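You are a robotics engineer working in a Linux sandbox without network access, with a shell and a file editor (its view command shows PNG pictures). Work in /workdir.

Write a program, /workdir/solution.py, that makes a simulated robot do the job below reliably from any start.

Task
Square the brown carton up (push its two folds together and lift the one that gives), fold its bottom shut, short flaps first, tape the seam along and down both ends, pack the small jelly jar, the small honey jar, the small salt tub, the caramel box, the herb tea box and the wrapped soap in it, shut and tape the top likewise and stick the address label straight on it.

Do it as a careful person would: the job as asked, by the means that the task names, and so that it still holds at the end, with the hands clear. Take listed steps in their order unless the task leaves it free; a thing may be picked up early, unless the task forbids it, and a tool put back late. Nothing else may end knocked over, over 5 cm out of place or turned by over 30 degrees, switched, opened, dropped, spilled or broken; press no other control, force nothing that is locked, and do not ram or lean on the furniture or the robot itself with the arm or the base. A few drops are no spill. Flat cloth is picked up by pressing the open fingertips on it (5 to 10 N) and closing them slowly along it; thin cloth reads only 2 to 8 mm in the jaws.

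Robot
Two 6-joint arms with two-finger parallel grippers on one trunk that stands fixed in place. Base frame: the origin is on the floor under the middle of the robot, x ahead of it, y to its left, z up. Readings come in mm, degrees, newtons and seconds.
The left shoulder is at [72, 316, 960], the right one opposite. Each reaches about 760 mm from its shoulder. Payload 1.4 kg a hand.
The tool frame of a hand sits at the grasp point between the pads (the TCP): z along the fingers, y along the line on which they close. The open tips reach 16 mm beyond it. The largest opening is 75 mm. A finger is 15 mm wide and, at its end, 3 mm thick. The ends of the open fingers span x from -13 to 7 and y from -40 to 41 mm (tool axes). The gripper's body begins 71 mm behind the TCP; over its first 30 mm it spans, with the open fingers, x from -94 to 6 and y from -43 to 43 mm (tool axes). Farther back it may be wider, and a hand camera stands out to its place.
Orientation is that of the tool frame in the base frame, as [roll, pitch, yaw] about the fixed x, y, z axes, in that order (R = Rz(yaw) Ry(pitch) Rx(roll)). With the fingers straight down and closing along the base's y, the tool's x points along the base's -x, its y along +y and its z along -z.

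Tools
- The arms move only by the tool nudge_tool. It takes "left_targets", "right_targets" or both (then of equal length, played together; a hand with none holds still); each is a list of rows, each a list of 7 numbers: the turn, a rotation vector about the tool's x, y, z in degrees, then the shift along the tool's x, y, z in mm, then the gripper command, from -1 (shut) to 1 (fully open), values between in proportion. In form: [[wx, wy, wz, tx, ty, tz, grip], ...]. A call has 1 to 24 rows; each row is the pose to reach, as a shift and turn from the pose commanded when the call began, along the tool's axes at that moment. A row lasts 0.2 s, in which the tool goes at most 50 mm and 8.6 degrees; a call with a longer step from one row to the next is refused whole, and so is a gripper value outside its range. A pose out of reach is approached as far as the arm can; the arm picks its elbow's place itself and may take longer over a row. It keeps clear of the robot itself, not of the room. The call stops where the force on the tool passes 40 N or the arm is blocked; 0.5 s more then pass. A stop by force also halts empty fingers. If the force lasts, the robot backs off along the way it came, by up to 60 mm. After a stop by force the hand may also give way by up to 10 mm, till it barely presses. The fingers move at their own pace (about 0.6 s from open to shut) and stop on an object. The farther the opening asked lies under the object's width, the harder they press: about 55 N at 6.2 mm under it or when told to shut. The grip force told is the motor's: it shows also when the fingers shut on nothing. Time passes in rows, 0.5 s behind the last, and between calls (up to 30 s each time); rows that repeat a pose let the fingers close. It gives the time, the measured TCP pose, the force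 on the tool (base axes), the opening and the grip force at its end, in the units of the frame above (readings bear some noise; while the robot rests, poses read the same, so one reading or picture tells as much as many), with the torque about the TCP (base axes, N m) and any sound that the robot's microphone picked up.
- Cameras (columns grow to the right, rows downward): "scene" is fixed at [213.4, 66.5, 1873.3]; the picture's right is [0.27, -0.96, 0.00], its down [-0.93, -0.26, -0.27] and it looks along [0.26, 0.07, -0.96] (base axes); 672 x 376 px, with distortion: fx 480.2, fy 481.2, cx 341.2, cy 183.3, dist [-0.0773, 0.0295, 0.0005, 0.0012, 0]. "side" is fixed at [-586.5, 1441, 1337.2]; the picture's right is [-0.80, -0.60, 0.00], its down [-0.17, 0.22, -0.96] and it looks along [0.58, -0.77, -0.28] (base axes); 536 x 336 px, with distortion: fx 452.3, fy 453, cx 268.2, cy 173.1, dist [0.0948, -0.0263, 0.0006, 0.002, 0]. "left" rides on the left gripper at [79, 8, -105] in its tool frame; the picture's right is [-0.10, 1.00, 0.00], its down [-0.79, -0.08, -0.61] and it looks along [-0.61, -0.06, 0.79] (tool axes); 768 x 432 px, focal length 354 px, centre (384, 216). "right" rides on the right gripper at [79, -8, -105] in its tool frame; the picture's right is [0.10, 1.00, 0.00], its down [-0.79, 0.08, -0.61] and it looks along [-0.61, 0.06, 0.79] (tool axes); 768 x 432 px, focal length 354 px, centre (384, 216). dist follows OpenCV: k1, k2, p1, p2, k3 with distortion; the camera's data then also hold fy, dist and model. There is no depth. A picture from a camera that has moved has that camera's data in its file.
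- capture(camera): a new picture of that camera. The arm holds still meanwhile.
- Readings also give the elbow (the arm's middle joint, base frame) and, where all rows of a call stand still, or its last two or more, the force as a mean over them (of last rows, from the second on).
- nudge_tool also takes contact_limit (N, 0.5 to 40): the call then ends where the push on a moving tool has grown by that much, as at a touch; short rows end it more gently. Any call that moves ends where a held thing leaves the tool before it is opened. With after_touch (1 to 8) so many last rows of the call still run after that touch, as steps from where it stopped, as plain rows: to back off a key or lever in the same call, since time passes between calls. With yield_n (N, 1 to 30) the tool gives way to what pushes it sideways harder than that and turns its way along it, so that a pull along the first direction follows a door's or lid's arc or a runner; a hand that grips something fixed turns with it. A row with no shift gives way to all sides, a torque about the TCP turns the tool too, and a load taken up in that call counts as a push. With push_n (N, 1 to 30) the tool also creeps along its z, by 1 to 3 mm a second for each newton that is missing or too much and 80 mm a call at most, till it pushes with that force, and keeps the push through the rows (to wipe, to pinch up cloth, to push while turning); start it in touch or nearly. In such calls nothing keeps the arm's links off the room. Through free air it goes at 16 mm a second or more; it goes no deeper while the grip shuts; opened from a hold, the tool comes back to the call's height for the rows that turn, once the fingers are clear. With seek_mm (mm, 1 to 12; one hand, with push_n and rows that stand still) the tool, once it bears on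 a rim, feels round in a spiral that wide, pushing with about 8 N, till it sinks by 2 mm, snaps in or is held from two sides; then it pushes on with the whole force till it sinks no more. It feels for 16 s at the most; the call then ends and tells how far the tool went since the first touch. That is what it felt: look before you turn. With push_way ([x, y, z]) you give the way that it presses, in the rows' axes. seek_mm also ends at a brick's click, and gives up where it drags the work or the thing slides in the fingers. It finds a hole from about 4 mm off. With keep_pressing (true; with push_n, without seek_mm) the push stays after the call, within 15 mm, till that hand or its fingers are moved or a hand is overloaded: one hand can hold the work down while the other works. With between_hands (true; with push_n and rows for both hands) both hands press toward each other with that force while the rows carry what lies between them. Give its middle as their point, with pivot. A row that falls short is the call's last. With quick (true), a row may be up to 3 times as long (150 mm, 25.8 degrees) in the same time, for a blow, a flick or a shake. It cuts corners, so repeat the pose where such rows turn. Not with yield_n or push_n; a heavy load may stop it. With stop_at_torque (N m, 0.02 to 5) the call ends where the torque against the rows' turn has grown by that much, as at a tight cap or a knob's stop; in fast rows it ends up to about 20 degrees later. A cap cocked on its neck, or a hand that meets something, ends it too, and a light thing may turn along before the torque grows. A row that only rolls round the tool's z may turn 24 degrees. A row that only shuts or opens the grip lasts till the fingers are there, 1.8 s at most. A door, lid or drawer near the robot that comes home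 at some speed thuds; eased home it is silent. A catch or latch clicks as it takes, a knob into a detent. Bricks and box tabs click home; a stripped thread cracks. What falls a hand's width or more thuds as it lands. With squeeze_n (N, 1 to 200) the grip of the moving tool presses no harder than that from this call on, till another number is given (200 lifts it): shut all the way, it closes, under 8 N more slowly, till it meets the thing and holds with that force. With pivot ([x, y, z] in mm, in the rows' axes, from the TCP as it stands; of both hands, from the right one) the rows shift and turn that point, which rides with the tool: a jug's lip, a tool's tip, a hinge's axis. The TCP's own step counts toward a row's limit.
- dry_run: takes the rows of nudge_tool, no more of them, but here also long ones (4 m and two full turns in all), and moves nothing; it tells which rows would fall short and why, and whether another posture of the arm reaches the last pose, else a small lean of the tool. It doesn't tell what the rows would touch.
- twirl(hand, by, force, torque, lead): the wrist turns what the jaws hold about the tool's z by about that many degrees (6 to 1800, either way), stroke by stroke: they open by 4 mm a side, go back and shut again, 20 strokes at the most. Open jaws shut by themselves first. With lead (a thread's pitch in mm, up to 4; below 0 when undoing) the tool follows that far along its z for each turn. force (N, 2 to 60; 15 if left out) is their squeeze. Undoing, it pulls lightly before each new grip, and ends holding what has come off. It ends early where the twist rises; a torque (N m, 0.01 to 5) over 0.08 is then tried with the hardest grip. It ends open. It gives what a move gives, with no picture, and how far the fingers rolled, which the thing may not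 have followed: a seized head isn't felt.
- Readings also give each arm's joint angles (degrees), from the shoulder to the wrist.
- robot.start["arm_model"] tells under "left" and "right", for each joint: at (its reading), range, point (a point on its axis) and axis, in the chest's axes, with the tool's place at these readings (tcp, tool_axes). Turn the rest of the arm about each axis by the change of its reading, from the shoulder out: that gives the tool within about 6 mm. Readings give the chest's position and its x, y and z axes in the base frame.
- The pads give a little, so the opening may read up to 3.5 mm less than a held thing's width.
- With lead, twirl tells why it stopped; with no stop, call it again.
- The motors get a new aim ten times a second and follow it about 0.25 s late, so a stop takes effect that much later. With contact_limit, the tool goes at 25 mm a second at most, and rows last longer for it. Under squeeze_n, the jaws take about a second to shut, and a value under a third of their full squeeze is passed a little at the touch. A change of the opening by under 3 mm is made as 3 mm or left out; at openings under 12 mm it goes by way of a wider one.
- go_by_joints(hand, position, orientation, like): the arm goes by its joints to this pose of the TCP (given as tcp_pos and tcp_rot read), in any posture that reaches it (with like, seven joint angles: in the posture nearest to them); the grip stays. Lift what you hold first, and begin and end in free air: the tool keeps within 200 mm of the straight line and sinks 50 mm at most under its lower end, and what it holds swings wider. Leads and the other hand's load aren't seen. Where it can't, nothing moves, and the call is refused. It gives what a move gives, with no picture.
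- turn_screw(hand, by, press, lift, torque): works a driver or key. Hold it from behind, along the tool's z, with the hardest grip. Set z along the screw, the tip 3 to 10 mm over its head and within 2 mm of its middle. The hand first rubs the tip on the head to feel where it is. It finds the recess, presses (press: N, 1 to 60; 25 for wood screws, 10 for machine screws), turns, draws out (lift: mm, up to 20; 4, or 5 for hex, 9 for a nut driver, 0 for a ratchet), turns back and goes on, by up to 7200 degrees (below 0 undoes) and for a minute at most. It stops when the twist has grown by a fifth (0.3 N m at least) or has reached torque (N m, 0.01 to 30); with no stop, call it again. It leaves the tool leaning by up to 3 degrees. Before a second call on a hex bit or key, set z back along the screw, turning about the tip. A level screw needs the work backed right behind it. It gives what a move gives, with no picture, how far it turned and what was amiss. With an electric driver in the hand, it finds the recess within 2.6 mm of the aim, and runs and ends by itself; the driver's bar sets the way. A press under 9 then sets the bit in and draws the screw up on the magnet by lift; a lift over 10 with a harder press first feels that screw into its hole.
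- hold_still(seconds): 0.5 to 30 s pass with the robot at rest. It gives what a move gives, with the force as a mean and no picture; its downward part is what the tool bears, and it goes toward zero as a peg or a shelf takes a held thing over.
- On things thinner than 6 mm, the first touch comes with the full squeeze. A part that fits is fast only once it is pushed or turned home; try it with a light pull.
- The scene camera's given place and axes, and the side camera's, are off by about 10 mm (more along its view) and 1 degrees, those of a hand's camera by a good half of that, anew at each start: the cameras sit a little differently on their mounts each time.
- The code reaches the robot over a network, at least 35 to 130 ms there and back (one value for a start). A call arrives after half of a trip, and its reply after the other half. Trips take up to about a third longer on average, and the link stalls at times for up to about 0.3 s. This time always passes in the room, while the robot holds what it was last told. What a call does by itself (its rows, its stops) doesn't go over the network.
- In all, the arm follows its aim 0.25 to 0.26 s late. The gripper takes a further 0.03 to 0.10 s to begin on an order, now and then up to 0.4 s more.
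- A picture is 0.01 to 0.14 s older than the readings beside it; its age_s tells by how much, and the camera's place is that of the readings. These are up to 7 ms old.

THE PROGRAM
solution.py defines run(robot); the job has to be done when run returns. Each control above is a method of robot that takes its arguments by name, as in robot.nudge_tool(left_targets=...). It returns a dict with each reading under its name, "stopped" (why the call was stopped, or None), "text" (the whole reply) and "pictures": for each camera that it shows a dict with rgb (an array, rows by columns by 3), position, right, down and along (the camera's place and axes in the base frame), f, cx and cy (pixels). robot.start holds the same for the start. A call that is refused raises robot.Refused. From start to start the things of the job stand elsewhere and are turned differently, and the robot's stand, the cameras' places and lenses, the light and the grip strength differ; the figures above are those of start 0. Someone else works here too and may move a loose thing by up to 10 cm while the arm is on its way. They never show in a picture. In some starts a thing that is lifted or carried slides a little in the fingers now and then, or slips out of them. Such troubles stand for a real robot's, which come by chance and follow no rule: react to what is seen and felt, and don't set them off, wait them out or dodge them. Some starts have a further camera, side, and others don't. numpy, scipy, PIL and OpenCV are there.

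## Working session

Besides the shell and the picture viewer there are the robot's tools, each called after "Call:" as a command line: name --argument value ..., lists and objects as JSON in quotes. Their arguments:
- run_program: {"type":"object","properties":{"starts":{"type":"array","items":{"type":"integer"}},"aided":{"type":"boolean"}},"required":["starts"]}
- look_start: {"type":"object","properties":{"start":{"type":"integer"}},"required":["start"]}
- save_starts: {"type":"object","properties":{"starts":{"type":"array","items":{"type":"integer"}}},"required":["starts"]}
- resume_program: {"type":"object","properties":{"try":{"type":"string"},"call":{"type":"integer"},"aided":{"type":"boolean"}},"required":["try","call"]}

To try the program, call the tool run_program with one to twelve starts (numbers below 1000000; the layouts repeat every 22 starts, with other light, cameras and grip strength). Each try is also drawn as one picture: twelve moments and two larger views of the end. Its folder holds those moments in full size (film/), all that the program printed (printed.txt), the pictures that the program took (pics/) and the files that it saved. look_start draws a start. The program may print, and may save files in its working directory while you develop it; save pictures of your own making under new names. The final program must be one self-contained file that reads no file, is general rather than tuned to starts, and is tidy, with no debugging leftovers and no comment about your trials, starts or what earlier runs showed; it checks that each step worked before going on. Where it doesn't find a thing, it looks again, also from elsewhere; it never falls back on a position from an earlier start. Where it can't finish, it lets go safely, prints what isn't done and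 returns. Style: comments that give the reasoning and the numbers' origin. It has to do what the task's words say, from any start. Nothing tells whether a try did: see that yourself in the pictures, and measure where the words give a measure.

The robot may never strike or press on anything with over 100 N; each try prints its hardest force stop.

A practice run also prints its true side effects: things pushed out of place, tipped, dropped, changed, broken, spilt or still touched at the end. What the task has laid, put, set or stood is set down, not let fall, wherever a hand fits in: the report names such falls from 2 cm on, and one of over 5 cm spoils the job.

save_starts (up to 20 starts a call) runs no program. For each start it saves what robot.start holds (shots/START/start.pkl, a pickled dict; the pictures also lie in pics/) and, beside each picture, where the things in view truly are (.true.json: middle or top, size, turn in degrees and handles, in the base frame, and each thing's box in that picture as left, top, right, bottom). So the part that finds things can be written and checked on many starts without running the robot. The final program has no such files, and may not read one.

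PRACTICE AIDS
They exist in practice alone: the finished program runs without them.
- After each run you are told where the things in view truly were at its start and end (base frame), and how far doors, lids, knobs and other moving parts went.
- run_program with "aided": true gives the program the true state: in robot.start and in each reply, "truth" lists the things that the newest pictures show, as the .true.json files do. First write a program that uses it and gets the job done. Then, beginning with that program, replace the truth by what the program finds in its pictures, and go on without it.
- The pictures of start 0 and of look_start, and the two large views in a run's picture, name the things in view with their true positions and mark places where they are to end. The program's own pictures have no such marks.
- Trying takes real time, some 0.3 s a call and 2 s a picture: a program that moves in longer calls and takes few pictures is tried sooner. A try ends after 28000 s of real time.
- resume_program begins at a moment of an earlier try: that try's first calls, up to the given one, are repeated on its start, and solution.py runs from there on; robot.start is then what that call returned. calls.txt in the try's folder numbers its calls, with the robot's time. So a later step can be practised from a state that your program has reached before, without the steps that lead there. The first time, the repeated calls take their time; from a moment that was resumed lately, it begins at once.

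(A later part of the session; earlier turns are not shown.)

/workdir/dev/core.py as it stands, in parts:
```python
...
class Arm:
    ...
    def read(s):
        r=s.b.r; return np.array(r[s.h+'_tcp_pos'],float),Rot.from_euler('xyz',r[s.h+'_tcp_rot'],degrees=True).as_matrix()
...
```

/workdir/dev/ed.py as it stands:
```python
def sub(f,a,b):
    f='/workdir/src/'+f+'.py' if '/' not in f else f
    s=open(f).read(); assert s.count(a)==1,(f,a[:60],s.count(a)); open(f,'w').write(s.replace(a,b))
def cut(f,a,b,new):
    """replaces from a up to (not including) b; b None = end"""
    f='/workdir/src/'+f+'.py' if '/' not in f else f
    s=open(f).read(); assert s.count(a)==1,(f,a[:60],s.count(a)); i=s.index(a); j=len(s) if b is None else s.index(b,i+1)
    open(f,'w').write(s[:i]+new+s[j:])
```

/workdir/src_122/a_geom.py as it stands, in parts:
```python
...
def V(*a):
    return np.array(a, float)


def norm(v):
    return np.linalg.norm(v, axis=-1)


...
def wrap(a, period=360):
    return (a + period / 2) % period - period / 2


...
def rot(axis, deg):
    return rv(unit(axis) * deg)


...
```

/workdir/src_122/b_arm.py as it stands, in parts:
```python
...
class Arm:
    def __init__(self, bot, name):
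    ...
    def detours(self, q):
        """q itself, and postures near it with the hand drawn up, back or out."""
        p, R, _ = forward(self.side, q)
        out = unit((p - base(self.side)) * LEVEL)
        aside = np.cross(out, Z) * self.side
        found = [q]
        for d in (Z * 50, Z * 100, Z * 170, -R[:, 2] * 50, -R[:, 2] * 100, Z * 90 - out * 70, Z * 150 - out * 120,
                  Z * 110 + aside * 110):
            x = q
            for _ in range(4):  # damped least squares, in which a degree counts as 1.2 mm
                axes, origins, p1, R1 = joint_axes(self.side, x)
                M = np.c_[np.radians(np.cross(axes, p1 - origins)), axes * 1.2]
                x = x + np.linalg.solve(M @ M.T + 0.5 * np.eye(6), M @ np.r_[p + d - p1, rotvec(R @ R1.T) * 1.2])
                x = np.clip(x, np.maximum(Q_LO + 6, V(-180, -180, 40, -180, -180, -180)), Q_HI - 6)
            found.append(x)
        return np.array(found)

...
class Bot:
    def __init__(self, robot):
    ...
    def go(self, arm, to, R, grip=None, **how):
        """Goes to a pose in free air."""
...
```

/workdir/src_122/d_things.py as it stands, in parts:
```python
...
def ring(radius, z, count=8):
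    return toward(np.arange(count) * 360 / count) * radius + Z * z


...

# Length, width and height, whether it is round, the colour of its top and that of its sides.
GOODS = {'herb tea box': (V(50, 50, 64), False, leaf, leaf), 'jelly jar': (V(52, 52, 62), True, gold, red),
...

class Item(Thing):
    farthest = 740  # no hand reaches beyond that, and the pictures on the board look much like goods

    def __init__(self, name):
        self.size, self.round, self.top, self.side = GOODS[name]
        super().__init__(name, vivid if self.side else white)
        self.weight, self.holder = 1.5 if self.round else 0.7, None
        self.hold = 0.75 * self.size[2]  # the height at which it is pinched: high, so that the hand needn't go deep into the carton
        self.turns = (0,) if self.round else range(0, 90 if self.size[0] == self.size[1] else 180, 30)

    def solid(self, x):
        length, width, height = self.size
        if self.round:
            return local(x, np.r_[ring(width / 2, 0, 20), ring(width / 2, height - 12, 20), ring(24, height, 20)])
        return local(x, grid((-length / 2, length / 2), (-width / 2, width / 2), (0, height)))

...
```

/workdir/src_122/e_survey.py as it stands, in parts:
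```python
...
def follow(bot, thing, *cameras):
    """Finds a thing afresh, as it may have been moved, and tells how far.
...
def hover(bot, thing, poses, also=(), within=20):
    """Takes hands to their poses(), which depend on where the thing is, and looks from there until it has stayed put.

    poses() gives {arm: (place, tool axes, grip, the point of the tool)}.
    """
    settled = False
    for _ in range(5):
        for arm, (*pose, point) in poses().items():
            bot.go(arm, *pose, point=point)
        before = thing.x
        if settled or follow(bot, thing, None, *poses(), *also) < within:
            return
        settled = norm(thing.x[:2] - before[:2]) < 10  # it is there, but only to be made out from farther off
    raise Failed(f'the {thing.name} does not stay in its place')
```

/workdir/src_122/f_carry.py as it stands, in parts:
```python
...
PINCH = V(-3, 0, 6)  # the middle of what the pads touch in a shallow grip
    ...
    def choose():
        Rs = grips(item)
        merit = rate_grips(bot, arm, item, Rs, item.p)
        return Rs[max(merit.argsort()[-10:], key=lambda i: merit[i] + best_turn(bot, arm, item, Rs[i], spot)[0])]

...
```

```bash
cd /workdir; export OMP_NUM_THREADS=1; for k in "saw caramel" "saw herb" "saw soap" "saw tape gun" "saw label" "saw flat" "saw carton"; do echo -n "$k: "; grep -h "$k" runs/122_*/log.txt runs/117_*/log.txt runs/115_*/log.txt | grep -o "sup [0-9.]*" | cut -c5- | sort -n | head -8 | tr '\n' ' '; grep -h "$k" runs/122_*/log.txt runs/117_*/log.txt runs/115_*/log.txt | grep -c "moved inf"; done; grep -c "Failed\|!" runs/122_*/log.txt; grep -h "Failed:" runs/122_*/log.txt runs/117_*/log.txt| sort | uniq -c
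cat > /tmp/e.py <<'E'
exec(open('/workdir/dev/ed.py').read())
cut('d_things',"# Length, width and height, whether it is round","class Item(",'''# Length, width and height; if it is round, the radii of its foot, shoulder and lid; the colours of its top and its sides.
GOODS = {'herb tea box': (V(50, 50, 64), None, leaf, leaf),
         'jelly jar': (V(52, 52, 62), (26, 26, 24), gold, red),
         'salt tub': (V(50, 50, 60), (24, 25.5, 25.5), brown, blue),
         'caramel box': (V(52, 40, 60), None, vivid, orange),
         'honey jar': (V(52, 52, 62), (26, 26, 24), gold, amber),
         'soap': (V(54, 42, 34), None, white, None)}


''')
sub('d_things',"        self.size, self.round, self.top, self.side = GOODS[name]\n        super().__init__(name, vivid if self.side else white)\n",
"        self.size, self.radii, self.top, self.side = GOODS[name]\n        super().__init__(name, vivid if self.side else white)\n        self.round = self.radii is not None\n")
sub('d_things',"np.r_[ring(width / 2, 0, 20), ring(width / 2, height - 12, 20), ring(24, height, 20)])","np.concatenate([ring(r, z, 20) for r, z in zip(self.radii, (0, height - 12, height))]))")
sub('f_carry','''    for _ in range(4):
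        R, yaw = choose(), item.x[2]
        bot.go(arm, item.p + Z * (item.size[2] + 55), R, 1, point=PINCH)
        if follow(bot, item, arm) > 25 or not item.round and abs(wrap(item.x[2] - yaw, 90)) > 20:
            continue
        R = R if item.round else rot(Z, wrap(item.x[2] - yaw, 90)) @ R
''','''    settled = False
    for _ in range(5):
        R, before = choose(), item.x
        bot.go(arm, item.p + Z * (item.size[2] + 55), R, 1, point=PINCH)
        moved = 0 if settled else follow(bot, item, arm)
        turn = 0 if item.round else wrap(item.x[2] - before[2], 90)
        settled = moved == np.inf and norm(item.x[:2] - before[:2]) < 10  # it is there, but only to be made out from farther off
        if moved > 25 or abs(turn) > 20:
            continue
        R = rot(Z, turn) @ R
''')
E
python3 /tmp/e.py; grep -n "\.x\[.*\] *[-+]\?= " src/*.py | grep -v carton
```

```text
saw caramel: 0.78 0.78 0.79 0.82 0.83 0.84 0.86 0.86 0
saw herb: 0.51 0.57 0.60 0.61 0.72 0.72 0.75 0.76 0
saw soap: 0.89 0.89 0.94 0.94 0.95 0.96 0.96 0.97 0
saw tape gun: 0.47 0.47 0.59 0.59 0.62 0.62 0.63 0.64 0
saw label: 0.84 0.88 0.89 0.92 0.92 0.93 0.93 0.93 0
saw flat: 0.58 0.70 0.72 0.73 0.74 0.75 0.77 0.78 0
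saw carton: 0.55 0.56 0.56 0.56 0.56 0.57 0.57 0.57 5
runs/122_start121/log.txt:2
runs/122_start122/log.txt:6
runs/122_start123/log.txt:7
runs/122_start124/log.txt:4
runs/122_start125/log.txt:5
runs/122_start126/log.txt:5
runs/122_start127/log.txt:3
runs/122_start128/log.txt:5
runs/122_start129/log.txt:6
runs/122_start130/log.txt:5
runs/122_start131/log.txt:9
runs/122_start141/log.txt:6
      1    ! Failed: the right arm was stopped on its way
      1    ! Failed: the salt tub could not be picked up
      1    ! Failed: the tape did not take
      1    ! Failed: the tape gun is out of reach
      2    ! Failed: the tape gun slipped out
src/d_things.py:156:            self.x[4 + ('far', 'near', 'left', 'right').index(name)] = angle
```

```bash
cd /workdir; grep -h "saw herb" runs/122_*/log.txt runs/117_*/log.txt | awk '{print}' | grep "sup 0\.[56]" | cut -c1-120; for s in 122 123 124 125 126 127 128 129 130 131 141; do echo "== $s"; grep "!\|   tape \|LABEL\|short [1-9][0-9]" runs/122_start$s/log.txt | cut -c1-150; done
```

```text
    saw herb tea box [ 377. -345.   27.] moved 0 sup 0.61/63 cpu 0.2 err [-1.7  4.3  2.4] 
    saw herb tea box [ 481. -467.    8.] moved 2 sup 0.60/48 cpu 0.0 err [0.3 2.6 3.7] 
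    saw herb tea box [ 361. -338.   32.] moved 5 sup 0.57/56 cpu 0.2 err [3.4 1.  0.7] 
== 122
    tape gun [ 491. -406.   39.] err [-5.4  2.5  0.1] 0.84 753
   ! 237 stopped in row 4 (right hand): the held thing left the tool; the commanded pose is now the measured one stopped in row 4 (right hand): the he
   ! 317  heard: snap
   tape 26 25 24 23 23 25 24 23 22 18 24 29
   ! 669  heard: snap, rip
   ! 672  heard: snap, rip
   ! 723  heard: snap, rip
   ! 724  heard: snap
   tape 21 22 21 21 21 20 18 17 15 14 25 25
      LABEL 0 [534.0, -32.0, 886.0] [18. 28. 59.] -1 43 [850.0, 923.0] heard: ripheard: ripheard: ripheard: snap, ripheard: snap
      LABEL 0 [520.0, -21.0, 825.0] [ 0. 29. -2.] 0 0 [824.0, 825.0] 
      LABEL 0 [520.0, -21.0, 825.0] [ 0. 29. -2.] 0 0 [824.0, 825.0] 
== 123
    tape gun [ 539. -417.   46.] err [-5.8  1.7  0.5] 0.82 749
   ! 220  right hand : row 1 (row 1: the arm would meet the other arm; short by 4.0 mm and 0.0 degrees)
   ! 339  heard: snap
   tape 22 22 22 23 22 23 22 22 22 22 26 23
   ! 691  heard: rip, snap, rip
   ! 692  heard: snap, rip
   ! 695  heard: snap, rip
   ! 746  heard: rip, snap, rip
   ! 747  heard: snap
   tape 20 21 20 20 20 19 18 17 16 15 25 26
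      LABEL 0 [525.0, -36.0, 892.0] [19. 32. 65.] -1 43 [856.0, 929.0] heard: ripheard: ripheard: rip, snap, ripheard: snap
      LABEL 0 [509.0, -26.0, 825.0] [-0. 32. -2.] 0 0 [824.0, 825.0] 
      LABEL 0 [509.0, -26.0, 825.0] [-0. 32. -2.] 0 0 [824.0, 825.0] 
== 124
    tape gun [ 512. -314.   50.] err [-5.  -0.4  0.4] 0.84 891
   ! 369  heard: snap
   tape 23 23 22 22 22 23 24 24 24 24 22 27
   ! 718  heard: snap, rip
   ! 770  heard: rip, snap, rip
   ! 771  heard: snap
   tape 23 23 23 23 23 23 23 23 23 22 23 27
      LABEL 0 [538.0, -31.0, 892.0] [18. 35. 65.] 1 43 [855.0, 928.0] heard: ripheard: ripheard: rip, snap, ripheard: snap
      LABEL 0 [522.0, -21.0, 825.0] [-1. 35. -2.] 2 0 [824.0, 826.0] 
      LABEL 0 [522.0, -21.0, 825.0] [-1. 35. -2.] 2 0 [824.0, 825.0] 
== 125
    tape gun [ 581. -350.   46.] err [-5.4 -2.   0.6] 0.83 700
   ! 309  heard: snap
   tape 22 22 24 23 23 23 22 22 21 22 25 -100
   ! 669  heard: snap, rip
   ! 720  heard: rip, snap, rip
   ! 721  heard: snap
   tape 23 24 23 23 23 24 22 23 22 23 23 26
      LABEL 0 [536.0, -31.0, 886.0] [20. 33. 59.] 0 43 [849.0, 923.0] heard: ripheard: ripheard: rip, snap, ripheard: snap
      LABEL 0 [522.0, -22.0, 826.0] [ 3. 33. -1.] 0 0 [824.0, 827.0] 
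      LABEL 0 [521.0, -22.0, 825.0] [ 2. 32. -2.] 0 0 [824.0, 825.0] 
   ! 806  right hand : row 1 (row 1: the arm can't take that pose from this posture; short by 0.0 mm and 6.0 degrees)
== 126
    tape gun [ 593. -371.   46.] err [-2.2 -1.9  1. ] 0.79 727
   ! 323  heard: snap
   tape 24 24 24 23 22 22 22 21 21 22 25 25
   ! 682  heard: snap, rip
   ! 684  heard: snap, rip
   ! 738  heard: rip, snap, rip
   ! 739  heard: snap
   tape 24 23 23 22 22 22 21 20 21 21 27 22
      LABEL 0 [535.0, -29.0, 887.0] [18. 36. 60.] -1 43 [850.0, 923.0] heard: ripheard: ripheard: rip, snap, ripheard: snap
      LABEL 0 [520.0, -21.0, 825.0] [ 1. 34. -2.] 0 0 [824.0, 825.0] 
      LABEL 0 [520.0, -21.0, 825.0] [ 1. 34. -2.] 0 0 [824.0, 825.0] 
== 127
    tape gun [ 542. -419.   45.] err [-3.3 -0.3  0.4] 0.82 723
   ! 308  heard: snap
   tape 23 24 24 24 23 22 23 22 23 22 28 10
   ! 736  heard: rip, snap, rip
   ! 737  heard: snap
   tape 20 20 19 20 18 18 17 16 13 12 25 26
      LABEL 0 [538.0, -31.0, 893.0] [12. 37. 66.] -1 43 [856.0, 929.0] heard: ripheard: ripheard: rip, snap, ripheard: snap
      LABEL 0 [525.0, -22.0, 826.0] [-4. 37. -1.] -1 0 [824.0, 827.0] 
      LABEL 0 [525.0, -22.0, 825.0] [-4. 37. -2.] -1 0 [824.0, 825.0] 
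== 128
    tape gun [ 463. -522.   40.] err [-3.9  3.7 -0. ] 0.86 429
   ! 334  heard: snap
   tape 20 21 22 22 22 20 17 16 14 12 21 27
   ! 684  heard: snap, rip
   ! 686  heard: snap, rip
   ! 742  heard: snap, rip
   ! 743  heard: snap
   tape 22 22 22 21 21 21 20 20 17 15 22 26
      LABEL 0 [520.0, -51.0, 894.0] [15. 37. 67.] 1 43 [857.0, 930.0] heard: ripheard: ripheard: ripheard: snap, ripheard: snap
      LABEL 0 [505.0, -43.0, 826.0] [-2. 36. -1.] 1 0 [824.0, 827.0] 
      LABEL 0 [505.0, -43.0, 825.0] [-2. 36. -2.] 1 0 [824.0, 825.0] 
== 129
    tape gun [ 492. -417.   45.] err [-3.3  2.3  0.4] 0.81 686
   ! 328  heard: snap
   ! 342  heard: snap
   tape 12 21 21 21 21 21 23 24 24 24 26 23
   ! 705  heard: snap, rip
   ! 707  heard: snap, rip
   ! 760  heard: snap, rip
   ! 761  heard: snap
   tape 20 20 20 21 22 23 25 24 24 23 25 24
      LABEL 0 [524.0, -29.0, 891.0] [15. 34. 64.] 1 43 [854.0, 928.0] heard: ripheard: ripheard: ripheard: snap, ripheard: snap
      LABEL 0 [509.0, -20.0, 826.0] [-2. 34. -1.] 1 0 [824.0, 827.0] 
      LABEL 0 [509.0, -20.0, 825.0] [-2. 34. -2.] 1 0 [824.0, 825.0] 
== 130
    tape gun [ 569. -345.   22.] err [-1.2  1.5  0.4] 0.8 718
   ! 308  heard: snap
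   tape 24 22 23 23 23 22 22 24 23 23 24 26
   ! 664  heard: snap, rip
   ! 667  heard: snap, rip
   ! 720  heard: snap, rip
   ! 721  heard: snap
   tape 23 22 22 22 22 21 19 18 17 16 23 26
      LABEL 0 [541.0, -28.0, 891.0] [16. 34. 64.] 0 43 [855.0, 928.0] heard: ripheard: ripheard: ripheard: snap, ripheard: snap
      LABEL 0 [527.0, -18.0, 826.0] [-2. 36. -1.] 0 0 [824.0, 827.0] 
      LABEL 0 [527.0, -18.0, 825.0] [-2. 36. -2.] 0 0 [824.0, 825.0] 
== 131
    tape gun [ 608. -370.   53.] err [-5.1 -0.3  0.7] 0.83 735
   ! 256 stopped in row 2 (right hand): the held thing left the tool; the commanded pose is now the measured one stopped in row 2 (right hand): the he
   ! Failed: the tape gun slipped out
   tape 10 8 8 1 1 1 0 7 12 2 0 1
   ! 372  heard: snap, rip
   ! 377  heard: snap
   tape 0 20 23 21 20 20 18 19 18 19 23 0
   ! 497  heard: snap
   tape 26 24 22 21 20 19 19 18 19 20 23 12
   ! 854  heard: snap, rip
   ! 856  heard: snap, rip
   ! 907  heard: rip, snap, rip
   ! 908  heard: snap
   tape 23 21 21 20 20 20 21 21 19 18 24 24
      LABEL 0 [531.0, -28.0, 886.0] [16. 27. 59.] -1 44 [849.0, 923.0] heard: ripheard: ripheard: rip, snap, ripheard: snap
      LABEL 0 [519.0, -14.0, 825.0] [-1. 34. -2.] 0 0 [824.0, 825.0] 
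      LABEL 0 [519.0, -14.0, 825.0] [-1. 34. -2.] 0 0 [824.0, 825.0] 
== 141
    tape gun [ 551. -247.   59.] err [-2.6  3.7  1.3] 0.82 695
   ! 214  right hand : row 1 (row 1: the arm would meet the other arm; short by 11.0 mm and 2.0 degrees)
   ! 330  heard: snap
   ! 332  right hand : row 4 (row 4: the arm would meet the other arm; short by 5.0 mm and 2.0 degrees)
   tape 21 21 21 21 21 22 22 22 22 21 22 23
   ! 699  heard: snap, rip
   ! 751  heard: rip, snap, rip
   ! 752  heard: snap
   tape 25 24 24 24 24 24 22 23 22 23 23 25
      LABEL 0 [519.0, -37.0, 892.0] [15. 29. 65.] 0 43 [856.0, 929.0] heard: ripheard: ripheard: rip, snap, ripheard: snap
      LABEL 0 [508.0, -26.0, 826.0] [-0. 32. -1.] 0 0 [824.0, 827.0] 
      LABEL 0 [507.0, -26.0, 825.0] [-1. 32. -2.] 0 0 [824.0, 825.0] 
```

```bash
cd /workdir; cat src/h_fold.py
```

```text
# =====================================================================================
# Folding the four flaps that are on top. The empty carton slides at under 1 N, so one hand
# always takes up what the other pushes. Flaps spring back to about 0.6 of how far they went,
# which is why each is held until the next one lies over it.
# =====================================================================================
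TORQUE = {'a': 0.27, 'n': 0.4}  # N m that bend a short and a long flap


def crease(carton, key):
    """The middle of a flap's crease, the way out of the carton there, and the way along the crease."""
    middle, half, axes = carton.panels(carton.x)[0][FLAPS.index(key)]
    run, up, out = axes.T
    return middle + up * half[1] - out * CARD / 2, out, run


def on_flap(carton, key, angle, radius, over=4, along=0):
    hinge, out, run = crease(carton, key)
    return hinge + radius * (Z * cosd(angle) - out * sind(angle)) + over * (out * cosd(angle) + Z * sind(angle)) + along * run


def slope(out, R):
    """How far the hand's outline leans over a flap that it pushes inward, from the vertical."""
    roots = grid((-80, 2), (-26, 26), [-66]) @ R.T
    return np.degrees(np.arctan2(-roots @ out, roots[:, 2]).max())


def plough(carton, key, R, angle, along=0):
    """The fingertip's place and push with which the hand's outline holds a flap's edge at this angle."""
    out = crease(carton, key)[1]
    lean = max(slope(out, R), angle)
    radius = FLAP * cosd(lean - angle) if lean > angle else FLAP - 17
    return (on_flap(carton, key, angle, FLAP, along=along) - 17 * (Z * cosd(lean) - out * sind(lean)),
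            -(out * cosd(lean) + Z * sind(lean)) * TORQUE[key[0]] * 1000 / radius)


def astride(carton, lean, twist=0):
    """Tool axes that close across the left long flap, which is bent in by `twist`, with the tips leant ahead."""
    _, out, run = crease(carton, 'n+')
    return frame((out * sind(twist) - Z * cosd(twist)) * cosd(lean) + run * sind(lean), out * cosd(twist) + Z * sind(twist))


def inner_tip(gap):
    return TIP - Y * (max(gap, 4) / 2 + 1.5)


def lift(bot, *arms, height=90):
    plans = {}
    for arm in arms:
        p, R = arm.aim
        plans[arm] = arm.plan([(p + Z * height, arm.reaching(R, p + Z * height), None, 0 * X)], step=30)
    bot.play(plans)


def pusher(arm, carton, key, along, tilt, az, camera):
    """Tool axes, given against the seam's heading, for a push from over this flap's edge to where it lies flat."""
    return arm.reaching(leaning(tilt, carton.x[2] + az, carton.x[2] + camera), on_flap(carton, key, 0, 95, 22, along),
                        on_flap(carton, key, 90, 57, 0, along), point=TIP)


def press_down(bot, heights):
    """The hands bear on harder until their points, which are aimed lower, are down: {arm: (point, height)}.

    Tells whether they are, give or take the 7 mm by which an arm's place is in doubt, and have card under them.
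    """
    for _ in range(4):
        if any(arm.at(point)[2] > height for arm, (point, height) in heights.items()):
            bot.play({arm: arm.steer((None,) * 4, point) for arm, (point, _) in heights.items()})
    return all(arm.at(point)[2] <= height + 7 and arm.felt(point)[2] < -least
               for (arm, (point, height)), least in zip(heights.items(), (2, 0)))


def far_pusher(bot):
    return pusher(bot.right, bot.carton, 'a+', 0, 40, 55, -96)


def splay(bot, angle):
    """Both hands lean the long flaps out by this angle, of which a quarter stays. Their pushes cancel."""
    carton, keys = bot.carton, dict(zip(bot.arms, ('n+', 'n-')))
    hover(bot, carton, lambda: {arm: (on_flap(carton, key, 0, 110, -24), pusher(arm, carton, key, 0, 20, 55 * arm.side, 180), -1, TIP)
                                for arm, key in keys.items()})
    bot.move_both(*[(on_flap(carton, key, 0, 60, -24),) for key in keys.values()], point=TIP, step=20)
    for part, push in ((0, 1), (0.5, 3), (1, 4), (1, 4)):
        bot.play({arm: arm.steer((on_flap(carton, key, -angle * part, 60, -4), None, None, crease(carton, key)[1] * push), most=8)
                  for arm, key in keys.items()})
    st(bot)  #D
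    bot.move_both(*[(on_flap(carton, key, 0, 60, -15), None, None, 0 * X) for key in keys.values()], point=TIP, rows=3)
    lift(bot, *bot.arms)
    st(bot)  #D


def fold_far(bot):
    """The right hand ploughs the far flap in while the left one holds the near flap.

    The flap's corner would jam on a long flap unless the walls are square, so the finger takes the far wall along
    sideways till they are. In the empty carton the flap is overbent, so that it rests low enough to keep them so.
    It also jams on a long flap that leans in by 3 degrees, which the pictures don't show: then these are leant out.
    """
    L, R, carton = bot.left, bot.right, bot.carton
    deepest = 118 if carton.state == 'on flaps' else 104
    for lean in (0, 0, 16, 0, 24, 0):
        if lean:
            let_go(bot, L)
            splay(bot, lean)
            seize_flap(bot, L)
        hover(bot, carton, lambda: {R: (on_flap(carton, 'a+', 0, 120, 35), far_pusher(bot), -1, TIP)})
        A, (x, y, az, skew), ways = R.aim[1], carton.x[:4], []
        bot.move(R, plough(carton, 'a+', A, -12)[0] + Z * 3, A, point=TIP, step=25)
        for angle in np.linspace(0, deepest, 10):
            turn = (skew - 90) * min(1, angle / 50)  # of the long walls, about the near wall
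            carton.x[:4] = *(V(x, y, 0) + (toward(az + turn) - toward(az)) * LONG / 2)[:2], az + turn, skew - turn
            place, push = plough(carton, 'a+', A, angle)
            ways.append((place, None, None, push * min(0.8, 0.3 + angle / 30)))
        down = bot.creep(R, ways, jam=28, answer=lambda push: L.plan([(None, None, None, -0.7 * push * LEVEL)], rows=1)) \
            and press_down(bot, {R: (TIP, carton.top[2] - 6)})
        # Straight up first: a finger that has slipped over the flap's edge would hook it.
        bot.play({R: R.plan([(R.at(TIP) * LEVEL + Z * (carton.top[2] + height), None, None, 0 * X) for height in (30, 75)]
                            + [(hook(carton, A)[0] + Z * 60,)], TIP, rows=2), L: L.plan([(None, None, None, 0 * X)], rows=3)})
        if down:
            return carton.expect(far=0.6 * deepest - 8)
    raise Failed('the far flap did not fold')


def hook(carton, R):
    """The right fingertip's place and push as a backstop over the far crease."""
    hinge, out, _ = crease(carton, 'a+')
    lean = slope(out, R)
    return hinge + 3 * out + 2 * Z - 20 * (Z * cosd(lean) - out * sind(lean)), -3 * (out + Z * np.tan(np.radians(lean)))


def heel(gap):
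    """The corner with which the left hand's inner finger, leaning, bears on the near flap."""
    return inner_tip(gap) + 7 * X


def sweep_end(carton):
    """The left hand's pose 15 mm beyond the farthest that it reaches in folding."""
    (hinge, out, run), R = crease(carton, 'a-'), astride(carton, 15)
    return hinge - out * 57 + run * 14 + Z * 46 - R @ inner_tip(75), R


def bend_near(bot):
    """The left hand stands astride the left long flap and sweeps the near flap down with its inner finger.

    The hand is nearly upright, because one that leans into its push ducks and jams. The right hand is the backstop.
    """
    L, R, carton = bot.left, bot.right, bot.carton
    hinge, out, run = crease(carton, 'a-')
    hinge, tip, A = hinge + 14 * run, inner_tip(75), far_pusher(bot)
    stop, hold = hook(carton, A)
    bot.go(R, stop + Z * 45, A, -1, point=TIP)
    bot.go(L, hinge + out * 20 + Z * 100, astride(carton, 15), 1, point=tip)
    bot.play({L: L.plan([(hinge + out * 14 + Z * 56,)], tip, rows=3), R: R.plan([(stop, None, None, 0.2 * hold)], TIP, rows=3)})
    # Inward and up from the crease (mm), push inward and down (N):
    steps = ((0, 56, 2, 0), (14, 55, 3.3, 0), (30, 51, 3.5, .8), (42, 44, 3.3, 1.8), (50, 33, 3, 3), (55, 20, 2, 4),
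             (57, 8, 1, 4.6), (57, 1, 0, 4.8))
    bot.creep(L, [(hinge - out * d + Z * h, None, None, -out * level - Z * down) for d, h, level, down in steps], tip,
              answer=lambda push: R.plan([(None, None, None, hold * np.clip(-push @ out / 3.3, 0.2, 1.5))], TIP, rows=1))
    press_down(bot, {L: (tip, hinge[2] + 7)})
    st(bot)  #D
    bot.play({L: L.plan([(hinge - out * 52 + Z * 27, None, None, 0 * X), (hinge - out * 34 + Z * 52,)], tip, rows=2),
              R: R.plan([(stop + Z * 30, None, None, 0 * X), (on_flap(carton, 'a+', 40, 55, 6),)], TIP, rows=2)})
    carton.expect(near=50)


def on_near(carton, angle, across):
    """The heel's place on the near flap: so near the crease that the palm stays behind the end of the long flap."""
    return on_flap(carton, 'a-', angle, 31, along=across)


def press_short(bot):
    """Presses both bent short flaps flat, and tells whether they lie so. A fingertip doesn't slide on the card,
    it drags the carton along: hence each follows its flap's arc.
    """
    L, R, carton = bot.left, bot.right, bot.carton
    bot.move(L, on_near(carton, 10, 40) + Z * 10, astride(carton, 46), opening(60), point=heel(60))
    glance(bot, None, L, R)
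    hinge, out, _ = crease(carton, 'a-')
    bot.play({L: L.plan([(on_near(carton, 35, 47), astride(carton, 46, 4), opening(52))], heel(52), rows=2),
              R: R.plan([(on_flap(carton, 'a+', 45, 54, 6),)], TIP, rows=2)})
    for angle in (57, 70, 81, 90, 97, 97):
        push = -(out * cosd(angle) + Z * sind(angle)) * min(7.5, (angle - 50) / 5.5)
        bot.play({L: L.steer((on_near(carton, angle, 47), None, None, push), heel(52)),
                  R: R.steer((on_flap(carton, 'a+', angle, 54), None, None, -4.5 * Z * (angle > 70)))})
    down = press_down(bot, {L: (heel(52), hinge[2] + 4), R: (TIP, hinge[2] + 3)})
    st(bot)  #D
    return down


HELD = 48  # the left long flap's angle in the hand; from there on it keeps the short flaps under the right one


def twist_left(bot):
    """The left hand twists the left long flap in and shuts on it, so that it keeps the short ones down by itself.

    The heel stays well inside the near flap's edge, or it would wedge between that edge and the wall.
    It keeps pushing down, or the twist would tip the empty carton.
    """
    L, R, carton = bot.left, bot.right, bot.carton
    place = on_near(carton, 97, 53)
    bot.creep(L, [(place, astride(carton, 46, 8), opening(40), None)], heel(40), rows=2)
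    push = Z * L.pushing[2]

    def twist(*steps):
        bot.play({L: [L.plan([(p, astride(carton, 46, angle), opening(gap), push)], heel(gap), rows=1)[0] for p, angle, gap in steps]})
        return L.behind < 25

    def shut_at(angle):
        return on_flap(carton, 'n+', angle, 15, -1.5, 31 - LONG / 2)

    if not (twist(*[(place, angle, gap) for angle, gap in ((16, 35), (24, 31), (32, 28), (40, 26), (47, 26), (54, 26), (60, 26))])
            and twist(*[(place + (shut_at(60) - place) * t, 60, 26 * (1 - t)) for t in (0.3, 0.6, 1, 1)])):
        return False
    st(bot)  #D
    lift(bot, R)
    twist(*[(shut_at(angle), angle, 0) for angle in (54, HELD)])
    st(bot)  #D
    return 1 < L.gap < 12


def long_pusher(bot, arm):
    """This hand's long flap, where along it the hand pushes, and the tool axes that leave the other hand room."""
    key, along, *axes = ('n+', -52, 50, 8, -160) if arm is bot.left else ('n-', 40, 28, 70, -150)
    return key, along, pusher(arm, bot.carton, key, along, *axes)


def bend_long(bot, arm, start):
    """Ploughs this hand's long flap flat from the angle at which it stands, and keeps it pressed."""
    carton, (key, along, A) = bot.carton, long_pusher(bot, arm)
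    bot.go(arm, plough(carton, key, A, start, along)[0] + Z * 35 + crease(carton, key)[1] * 8, A, -1, point=TIP)
    bot.creep(arm, [(p, None, None, f * np.clip((angle - start + 8) / 30, 0, 0.8)) for angle in np.linspace(start - 10, 92, 7)
                    for p, f in [plough(carton, key, A, angle, along)]])
    bot.move(arm, force=-10 * Z, rows=2)
    st(bot)  #D


def sweep_right(bot):
    """Folds the right long flap against the left hand's hold on the other one. Tells whether it went down."""
    L, R, carton = bot.left, bot.right, bot.carton
    key, along, _ = long_pusher(bot, R)
    A = pusher(R, carton, key, along, 24, 13, -132)  # not leaning into the push
    bot.go(R, plough(carton, key, A, 0, along)[0] + Z * 35 + crease(carton, key)[1] * 15, A, -1, point=TIP)
    glance(bot, None, R)
    (hinge, out, run), placed = crease(carton, key), carton.x.copy()
    grip, axes, held, B = L.at(heel(0)), L.pose()[1], L.aim[0] + L.aim[1] @ heel(0), L.aim[1]
    bot.move(R, hinge + run * along + out * 21 + Z * 60, point=TIP, step=25)
    # Inward and up from the crease (mm), push inward and down (N), and the left flap's angle, which has to make way:
    for d, h, level, down, twist in ((-8, 60, 2, 1, HELD), (3, 59, 4.5, 2.5, HELD), (14, 57, 5.5, 3.5, 41), (28, 51, 6, 4, 33),
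                                     (41, 42, 5.5, 5, 33), (50, 30, 4.5, 6.5, 33), (55, 17, 3, 7.5, 33), (57, 6, 1.5, 9, 33),
                                     (57, 2, 0, 12, 33)):
        turn = rotvec(L.pose()[1] @ axes.T)[2]  # the carton goes with the hand that holds it
        carton.x[:3] = (L.at(heel(0)) + rot(Z, turn) @ (placed[:3] - grip)) * LEVEL + Z * (placed[2] + turn)
        hinge, out, run = crease(carton, key)
        rows = R.steer((hinge + run * along - out * d + Z * h, None, None, -out * level - Z * down), most=16)
        # The left hand answers as if it reached to where the push is: that takes up its torque too.
        C, reach, push = rot(toward(placed[2]), twist - HELD) @ B, R.at(TIP) - held, rows[-1][2][0] * LEVEL
        L.load = -max(2, 7 - down), heel(0)  # it also presses down, or the carton would tip
        bot.play({R: rows, L: L.plan([(held + reach, C, None, -push * min(0.85, 8 / (norm(push) + 1e-6)))],
                                     heel(0) + reach @ C, rows=1)})
        if R.behind > 36:
            break
    L.load = None
    st(bot)  #D
    if R.at(TIP)[2] < carton.top[2] + 16:
        return True
    bot.move_both((held, rot(toward(placed[2]), 9) @ B, None, -4 * Z), (R.at(heel(0)) + out * 30 + Z * 30, None, None, 0 * X),
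                  point=heel(0), rows=5)
    bot.move(L, held, B, point=heel(0))
    return False


def draw_off(bot, gap):
    """Opens the left hand on its long flap and draws it off bit by bit, wider where a fingertip is caught."""
    L = bot.left
    place, A = L.pose()
    bot.move(L, place + Z * 4, A, opening(gap), 0 * X, rows=3)
    for length in (10, 15, 20, 25):
        gap = min(75, gap + 20 * (L.behind > 8))
        bot.move(L, L.aim[0] - A[:, 2] * length, grip=opening(gap))


def fold_long(bot):
    L, R, carton = bot.left, bot.right, bot.carton
    if not any(sweep_right(bot) for _ in range(3)):
        raise Failed('the right long flap did not fold')
    carton.expect(right=92, left=24)
    bot.move(R, R.at(TIP), long_pusher(bot, R)[2], force=-10 * Z, point=TIP)
    bot.move(L, *L.pose(), force=0 * X, rows=3)
    draw_off(bot, 22)
    if not glance(bot, None, L):
        watch(bot, L)
        follow(bot, carton, None, L)
    bend_long(bot, L, 22)
    lift(bot, L, R)


def astray(carton, place):
    return norm((carton.x[:3] - place) * V(1, 1, 5))


def shove(bot, place, within=22):
    """Pushes the folded carton to its place with a fingertip, each time on the spot of wall that lies farthest out."""
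    carton = bot.carton
    spots = V(*[(along, side * HALF, carton.placed(carton.x)[0][2] - TABLE - 12) for along in (-80, 80) for side in (-1, 1)])
    spots = np.r_[spots, spots[:2] * Z + V(-X, X) * (LONG / 2 + CARD)]

    def best_push(p, inward, depth):
        Rs = V(*[leaning(tilt, heading(inward) + az, camera) for tilt in (-15, 5, 30, 45, 60) for az in range(-60, 61, 30)
                 for camera in range(0, 360, 30)])
        there = bot.obstacles(carton) + Carton(np.r_[carton.x[:2] + inward[:2] * depth, carton.x[2:]], carton.state).blocks()
        merits = V(*[np.minimum(bot.rate(arm, (p - inward * 20 - Rs @ TIP)[:, None], Rs[:, None], 0, bot.obstacles()),
                                bot.rate(arm, (p + inward * depth - Rs @ TIP)[:, None], Rs[:, None], 0, there, 10) + 10)
                     for arm in bot.arms])
        i, j = np.unravel_index(merits.argmax(), merits.shape)
        return depth + 5 * min(0, merits[i, j] - 22), bot.arms[i], Rs[j], p, inward, depth

    for _ in range(10):
        if astray(carton, place) < within:
            return
        ps, inwards = local(carton.x, spots), V(Y, -Y, Y, -Y, X, -X) @ rot(Z, carton.x[2]).T
        depths = ((local(place, spots) - ps) * inwards).sum(1)
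        depths *= min(1, 50 / depths.max())
        merit, arm, R, p, inward, depth = max((best_push(*push) for push in zip(ps, inwards, depths) if push[2] > 0),
                                              key=lambda push: push[0])
        if merit < -30:
            break
        bot.go(arm, p - inward * 20, R, -1, point=TIP)
        bot.creep(arm, [(p + inward * d, None, None, 0 * X) for d in (*np.arange(0, depth, 12), depth, depth)], most=7)
        bot.move(arm, p + inward * (depth - 20), force=0 * X, point=TIP, rows=3)
        carton.x[:2] += inward[:2] * depth / 2
        watch(bot, arm)
        follow(bot, carton, None, *bot.arms)
    if astray(carton, place) > within + 18:
        raise Failed('the carton could not be pushed into place')


def fold_short(bot):
    """Begins with the near flap in the left hand, and ends with the left long flap there."""
    L, R, carton = bot.left, bot.right, bot.carton
    fold_far(bot)
    bot.move(L, grip=0)
    lift(bot, L, height=50)
    if not glance(bot, None, L, R):
        follow(bot, carton, None, L, R)
    for _ in range(3):
        bend_near(bot)
        if press_short(bot) and twist_left(bot):
            return carton.expect(left=HELD, far=86, near=90)
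        bot.move(L, L.at(0 * X), astride(carton, 46), opening(50), 0 * X)
        draw_off(bot, 50)
        lift(bot, L, R, height=70)
        follow(bot, carton, None, L, R)
    raise Failed('the short flaps did not fold')


def check_fold(bot):
    """Let go, folded long flaps rest at 50 degrees or more. One that stands higher shows in the outline, and is bent again."""
    carton = bot.carton
    for _ in range(3):
        carton.expect(far=88, near=88, left=50, right=55)
        views = recognise(bot, carton)
        angles = {arm: 0 if carton.cover(views, key, 8) > carton.cover(views, key, 52) + 7 else carton.x[4 + FLAPS.index(key)]
                  for arm, key in zip(bot.arms, ('n+', 'n-'))}
        LOG('   standing', np.round(list(angles.values())))  #D
        if min(angles.values()) > 42:
            return
        for arm in sorted(angles, key=angles.get, reverse=True):  # the hand on the folded flap holds the carton
            bend_long(bot, arm, angles[arm] if angles[arm] > 42 else max(0, angles[arm] - 12))
        lift(bot, *bot.arms)
    raise Failed('the long flaps did not fold')


def fold(bot):
    fold_short(bot)
    fold_long(bot)
```

```bash
cd /workdir; awk '/CKPT seal2/,/CKPT label/' runs/122_start130/log.txt | cut -c1-130 | sed -n 18,100p
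```

```text
   r 658 [138.  -2. -65.] e [-2. -2. -7.] p [ 0.  0. -0.] L [-66.  -0.   5.]
   r 659 [124.  -2. -66.] e [-7. -2. -8.] p [-0.  0.  0.] L [-66.   0.   3.]
   r 660 [123.   3. -58.] e [5. 3. 0.] p [-0. -0.  1.] L [-66.   0.   3.]
   r 661 [123.   2. -59.] e [ 5.  2. -1.] p [-0. -0.  1.] L [-66.   1.   4.]
   r 662 [124.   3. -47.] e [ 1.  3. 11.] p [-2. -1.  1.] L [-65.   1.   5.]
   r rip
   r 663 [126.   3. -49.] e [2. 3. 9.] p [-4. -1.  0.] L [-64.   1.   6.]
   ! 664  heard: snap, rip
   r 664 [126.   2. -53.] e [-0.  2.  5.] p [-8. -1. -1.] L [-65.   1.   6.]
   r 665 [124.  -5. -58.] e [ -2.  -5. -16.] p [-8. -1. -1.] L [-65.   1.   6.]
   r 666 [123.  -5. -55.] e [ -1.  -5. -13.] p [-8. -1.  1.] L [-65.   1.   6.]
   ! 667  heard: snap, rip
   r 667 [124.  -1. -44.] e [ 1. -1. -2.] p [-8. -1.  2.] L [-65.   1.   6.]
   r 668 [123.   2. -25.] e [-1.  2.  1.] p [-8. -1.  2.] L [-65.   1.   6.]
   r rip
   r 669 [123.   2.  -9.] e [-0.  2.  1.] p [-8. -1.  2.] L [-65.   1.   6.]
   r 670 [121.   0. -11.] e [-1.  0. -1.] p [-0. -1.  2.] L [-65.   1.   4.]
   r 671 [136.   2.  -5.] e [-0.  2.  5.] p [0. 0. 0.] L [-65.   0.   5.]
      roller [140.   2.  -5.] f [-0. -0.  0.] gun ('true', [139.0, 6.0, -9.0], 92)  [508, -50, 728] yaw 150.0 tilt None; bb=90 bt=
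   r 673 [112.  -1.  22.] e [-2. -1. -6.] p [0. 0. 0.] L [-61.   0.   5.]
   r 674 [93.  0. 24.] e [ 1.  0. -2.] p [-0. -0.  1.] L [-61.   0.   5.]
   r 675 [89. -4. 12.] e [-3. -4. -6.] p [-0. -0. -0.] L [-61.   0.   4.]
   r 676 [97.  3. 11.] e [5. 3. 6.] p [ 0.  0. -0.] L [-61.  -0.   5.]
   r 677 [98.  5. 12.] e [6. 5. 5.] p [-0. -0. -0.] L [-61.  -0.   3.]
   r rip
   r 678 [96.  3. 13.] e [4. 3. 1.] p [-0. -1. -2.] L [-61.   1.   4.]
   r 679 [95.  2. 15.] e [3. 2. 2.] p [-1. -1. -6.] L [-61.   1.   4.]
   r rip
   r 680 [95.  2. 17.] e [3. 2. 2.] p [ -1.  -1. -11.] L [-61.   1.   4.]
   r 681 [85. -2. 17.] e [11. -2. -0.] p [ -1.  -1. -11.] L [-61.   1.   5.]
   r 682 [82. -2. 17.] e [ 8. -2. -0.] p [ -2.  -1. -11.] L [-60.   1.   4.]
   r rip
   r 683 [53. -3. 17.] e [-3. -3.  0.] p [ -2.  -1. -11.] L [-61.   1.   4.]
   r 684 [34. -3. 12.] e [-22.  -3.  -5.] p [-2. -1. -1.] L [-61.   1.   5.]
   r 685 [51.  1. 23.] e [-5.  1.  0.] p [0. 0. 0.] L [-61.  -0.   5.]
#686 t884 lift<tape | l [456 -21 873] e[-1  0 -4] f[-1.5  1.2  3.7] g44
#687 t888 go<rest | l [244 331 976] e[0 1 2] f[-0.2 -0.4 -2.2] g44
   r 688 [60. -4. 19.] e [ 2. -4. -7.] p [ 0. -0. -0.] L [-416.  199.  149.]
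   r 689 [61.  0. 12.] e [ 3.  0. -1.] p [ 0.  0. -0.] L [-416.  199.  149.]
   r 690 [65.  6. 12.] e [7. 6. 6.] p [ 0.  0. -0.] L [-416.  199.  149.]
   r 691 [66.  6. 12.] e [8. 6. 5.] p [-0. -0. -0.] L [-416.  199.  149.]
   r rip
   r 692 [60.  3. 13.] e [2. 3. 1.] p [-1. -1. -2.] L [-416.  199.  149.]
   r 693 [61.  3. 16.] e [3. 3. 2.] p [-1. -1. -6.] L [-416.  198.  149.]
   r 694 [61.  3. 18.] e [3. 3. 2.] p [ -1.  -2. -11.] L [-416.  198.  149.]
   r rip
   r 695 [43. -6. 18.] e [-0. -6.  0.] p [ -1.  -2. -11.] L [-416.  198.  149.]
   r rip
   r 696 [34. -6. 18.] e [ 5. -6. -0.] p [ -1.  -1. -11.] L [-416.  198.  149.]
   r 697 [14. -3. 18.] e [-1. -3.  0.] p [ -1.  -1. -11.] L [-416.  198.  149.]
   r rip
   r 698 [-1. -1. 18.] e [-1. -1. -0.] p [ -1.  -1. -11.] L [-416.  198.  149.]
   r rip
   r 699 [-17.  -1.  18.] e [-1. -1. -0.] p [ -1.  -1. -11.] L [-416.  198.  149.]
   r rip
   r 700 [-36.  -1.  18.] e [-3. -1. -0.] p [ -1.  -0. -11.] L [-417.  198.  149.]
   r 701 [-49.  -1.  17.] e [ 1. -1. -0.] p [ -1.  -0. -11.] L [-417.  198.  149.]
   r rip
   r 702 [-67.  -0.  17.] e [-0. -0. -0.] p [ -1.  -0. -11.] L [-417.  198.  149.]
   r rip
   r 703 [-85.  -0.  17.] e [-2. -0. -0.] p [ -1.  -0. -11.] L [-417.  198.  149.]
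   r rip
   r 704 [-97.   1.  17.] e [2. 1. 0.] p [ -1.  -0. -11.] L [-417.  198.  149.]
   r 705 [-101.   -2.   11.] e [-2. -2. -6.] p [-1. -0. -0.] L [-417.  198.  149.]
   r 706 [-100.   -2.   18.] e [-1. -2. -4.] p [0. 0. 0.] L [-417.  198.  149.]
      roller [-100.   -2.   18.] f [-1. -1.  1.] gun ('true', [-98.0, 3.0, 17.0], 91)  [508, -50, 728] yaw 150.0 tilt None; bt=90 
   r 708 [-141.   -1.  -16.] e [-1. -1. -2.] p [0. 0. 0.] L [-417.  198.  149.]
beside 49.53041267190337 47.58505997906127 [522.6 -58.8 827. ] [ 0.  -0.6 -0.8]
#709 t914 go<brace | l [524 -58 865] e[1 1 3] f[-0.3 -1.  -0.3] g0
#710 t916 brace<tape | l [519 -59 834] e[-3  0  7] f[  0.2  -1.4 -20.4] g0
   r 711 [-140.   -0.  -15.] e [ 0. -0. -1.] p [0. 0. 0.] L [17. -2.  7.]
   r 712 [-133.    0.  -16.] e [ 1.  0. -1.] p [0. 0. 0.] L [16. -2.  6.]
   r 713 [-127.    1.  -16.] e [-0.  1. -2.] p [0. 0. 0.] L [16. -2.  6.]
   r 714 [-127.    3.  -18.] e [-4.  3. -4.] p [ 0. -0.  1.] L [17. -2.  6.]
   r 715 [-127.    0.  -17.] e [-0.  0. -2.] p [ 2. -1.  1.] L [18. -2.  7.]
   r rip
   r 716 [-128.    2.  -16.] e [-1.  2. -2.] p [ 5. -1.  1.] L [17. -2.  6.]
   r 717 [-127.    2.  -14.] e [1. 2. 1.] p [ 9. -1.  2.] L [18. -1.  6.]
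   r rip
   r 718 [-127.    4.  -21.] e [-0.  4.  8.] p [ 9. -1.  2.] L [18. -2.  6.]
   r rip
   r 719 [-126.    3.  -39.] e [1. 3. 5.] p [ 9. -1.  1.] L [18. -2.  6.]
   ! 720  heard: snap, rip
```

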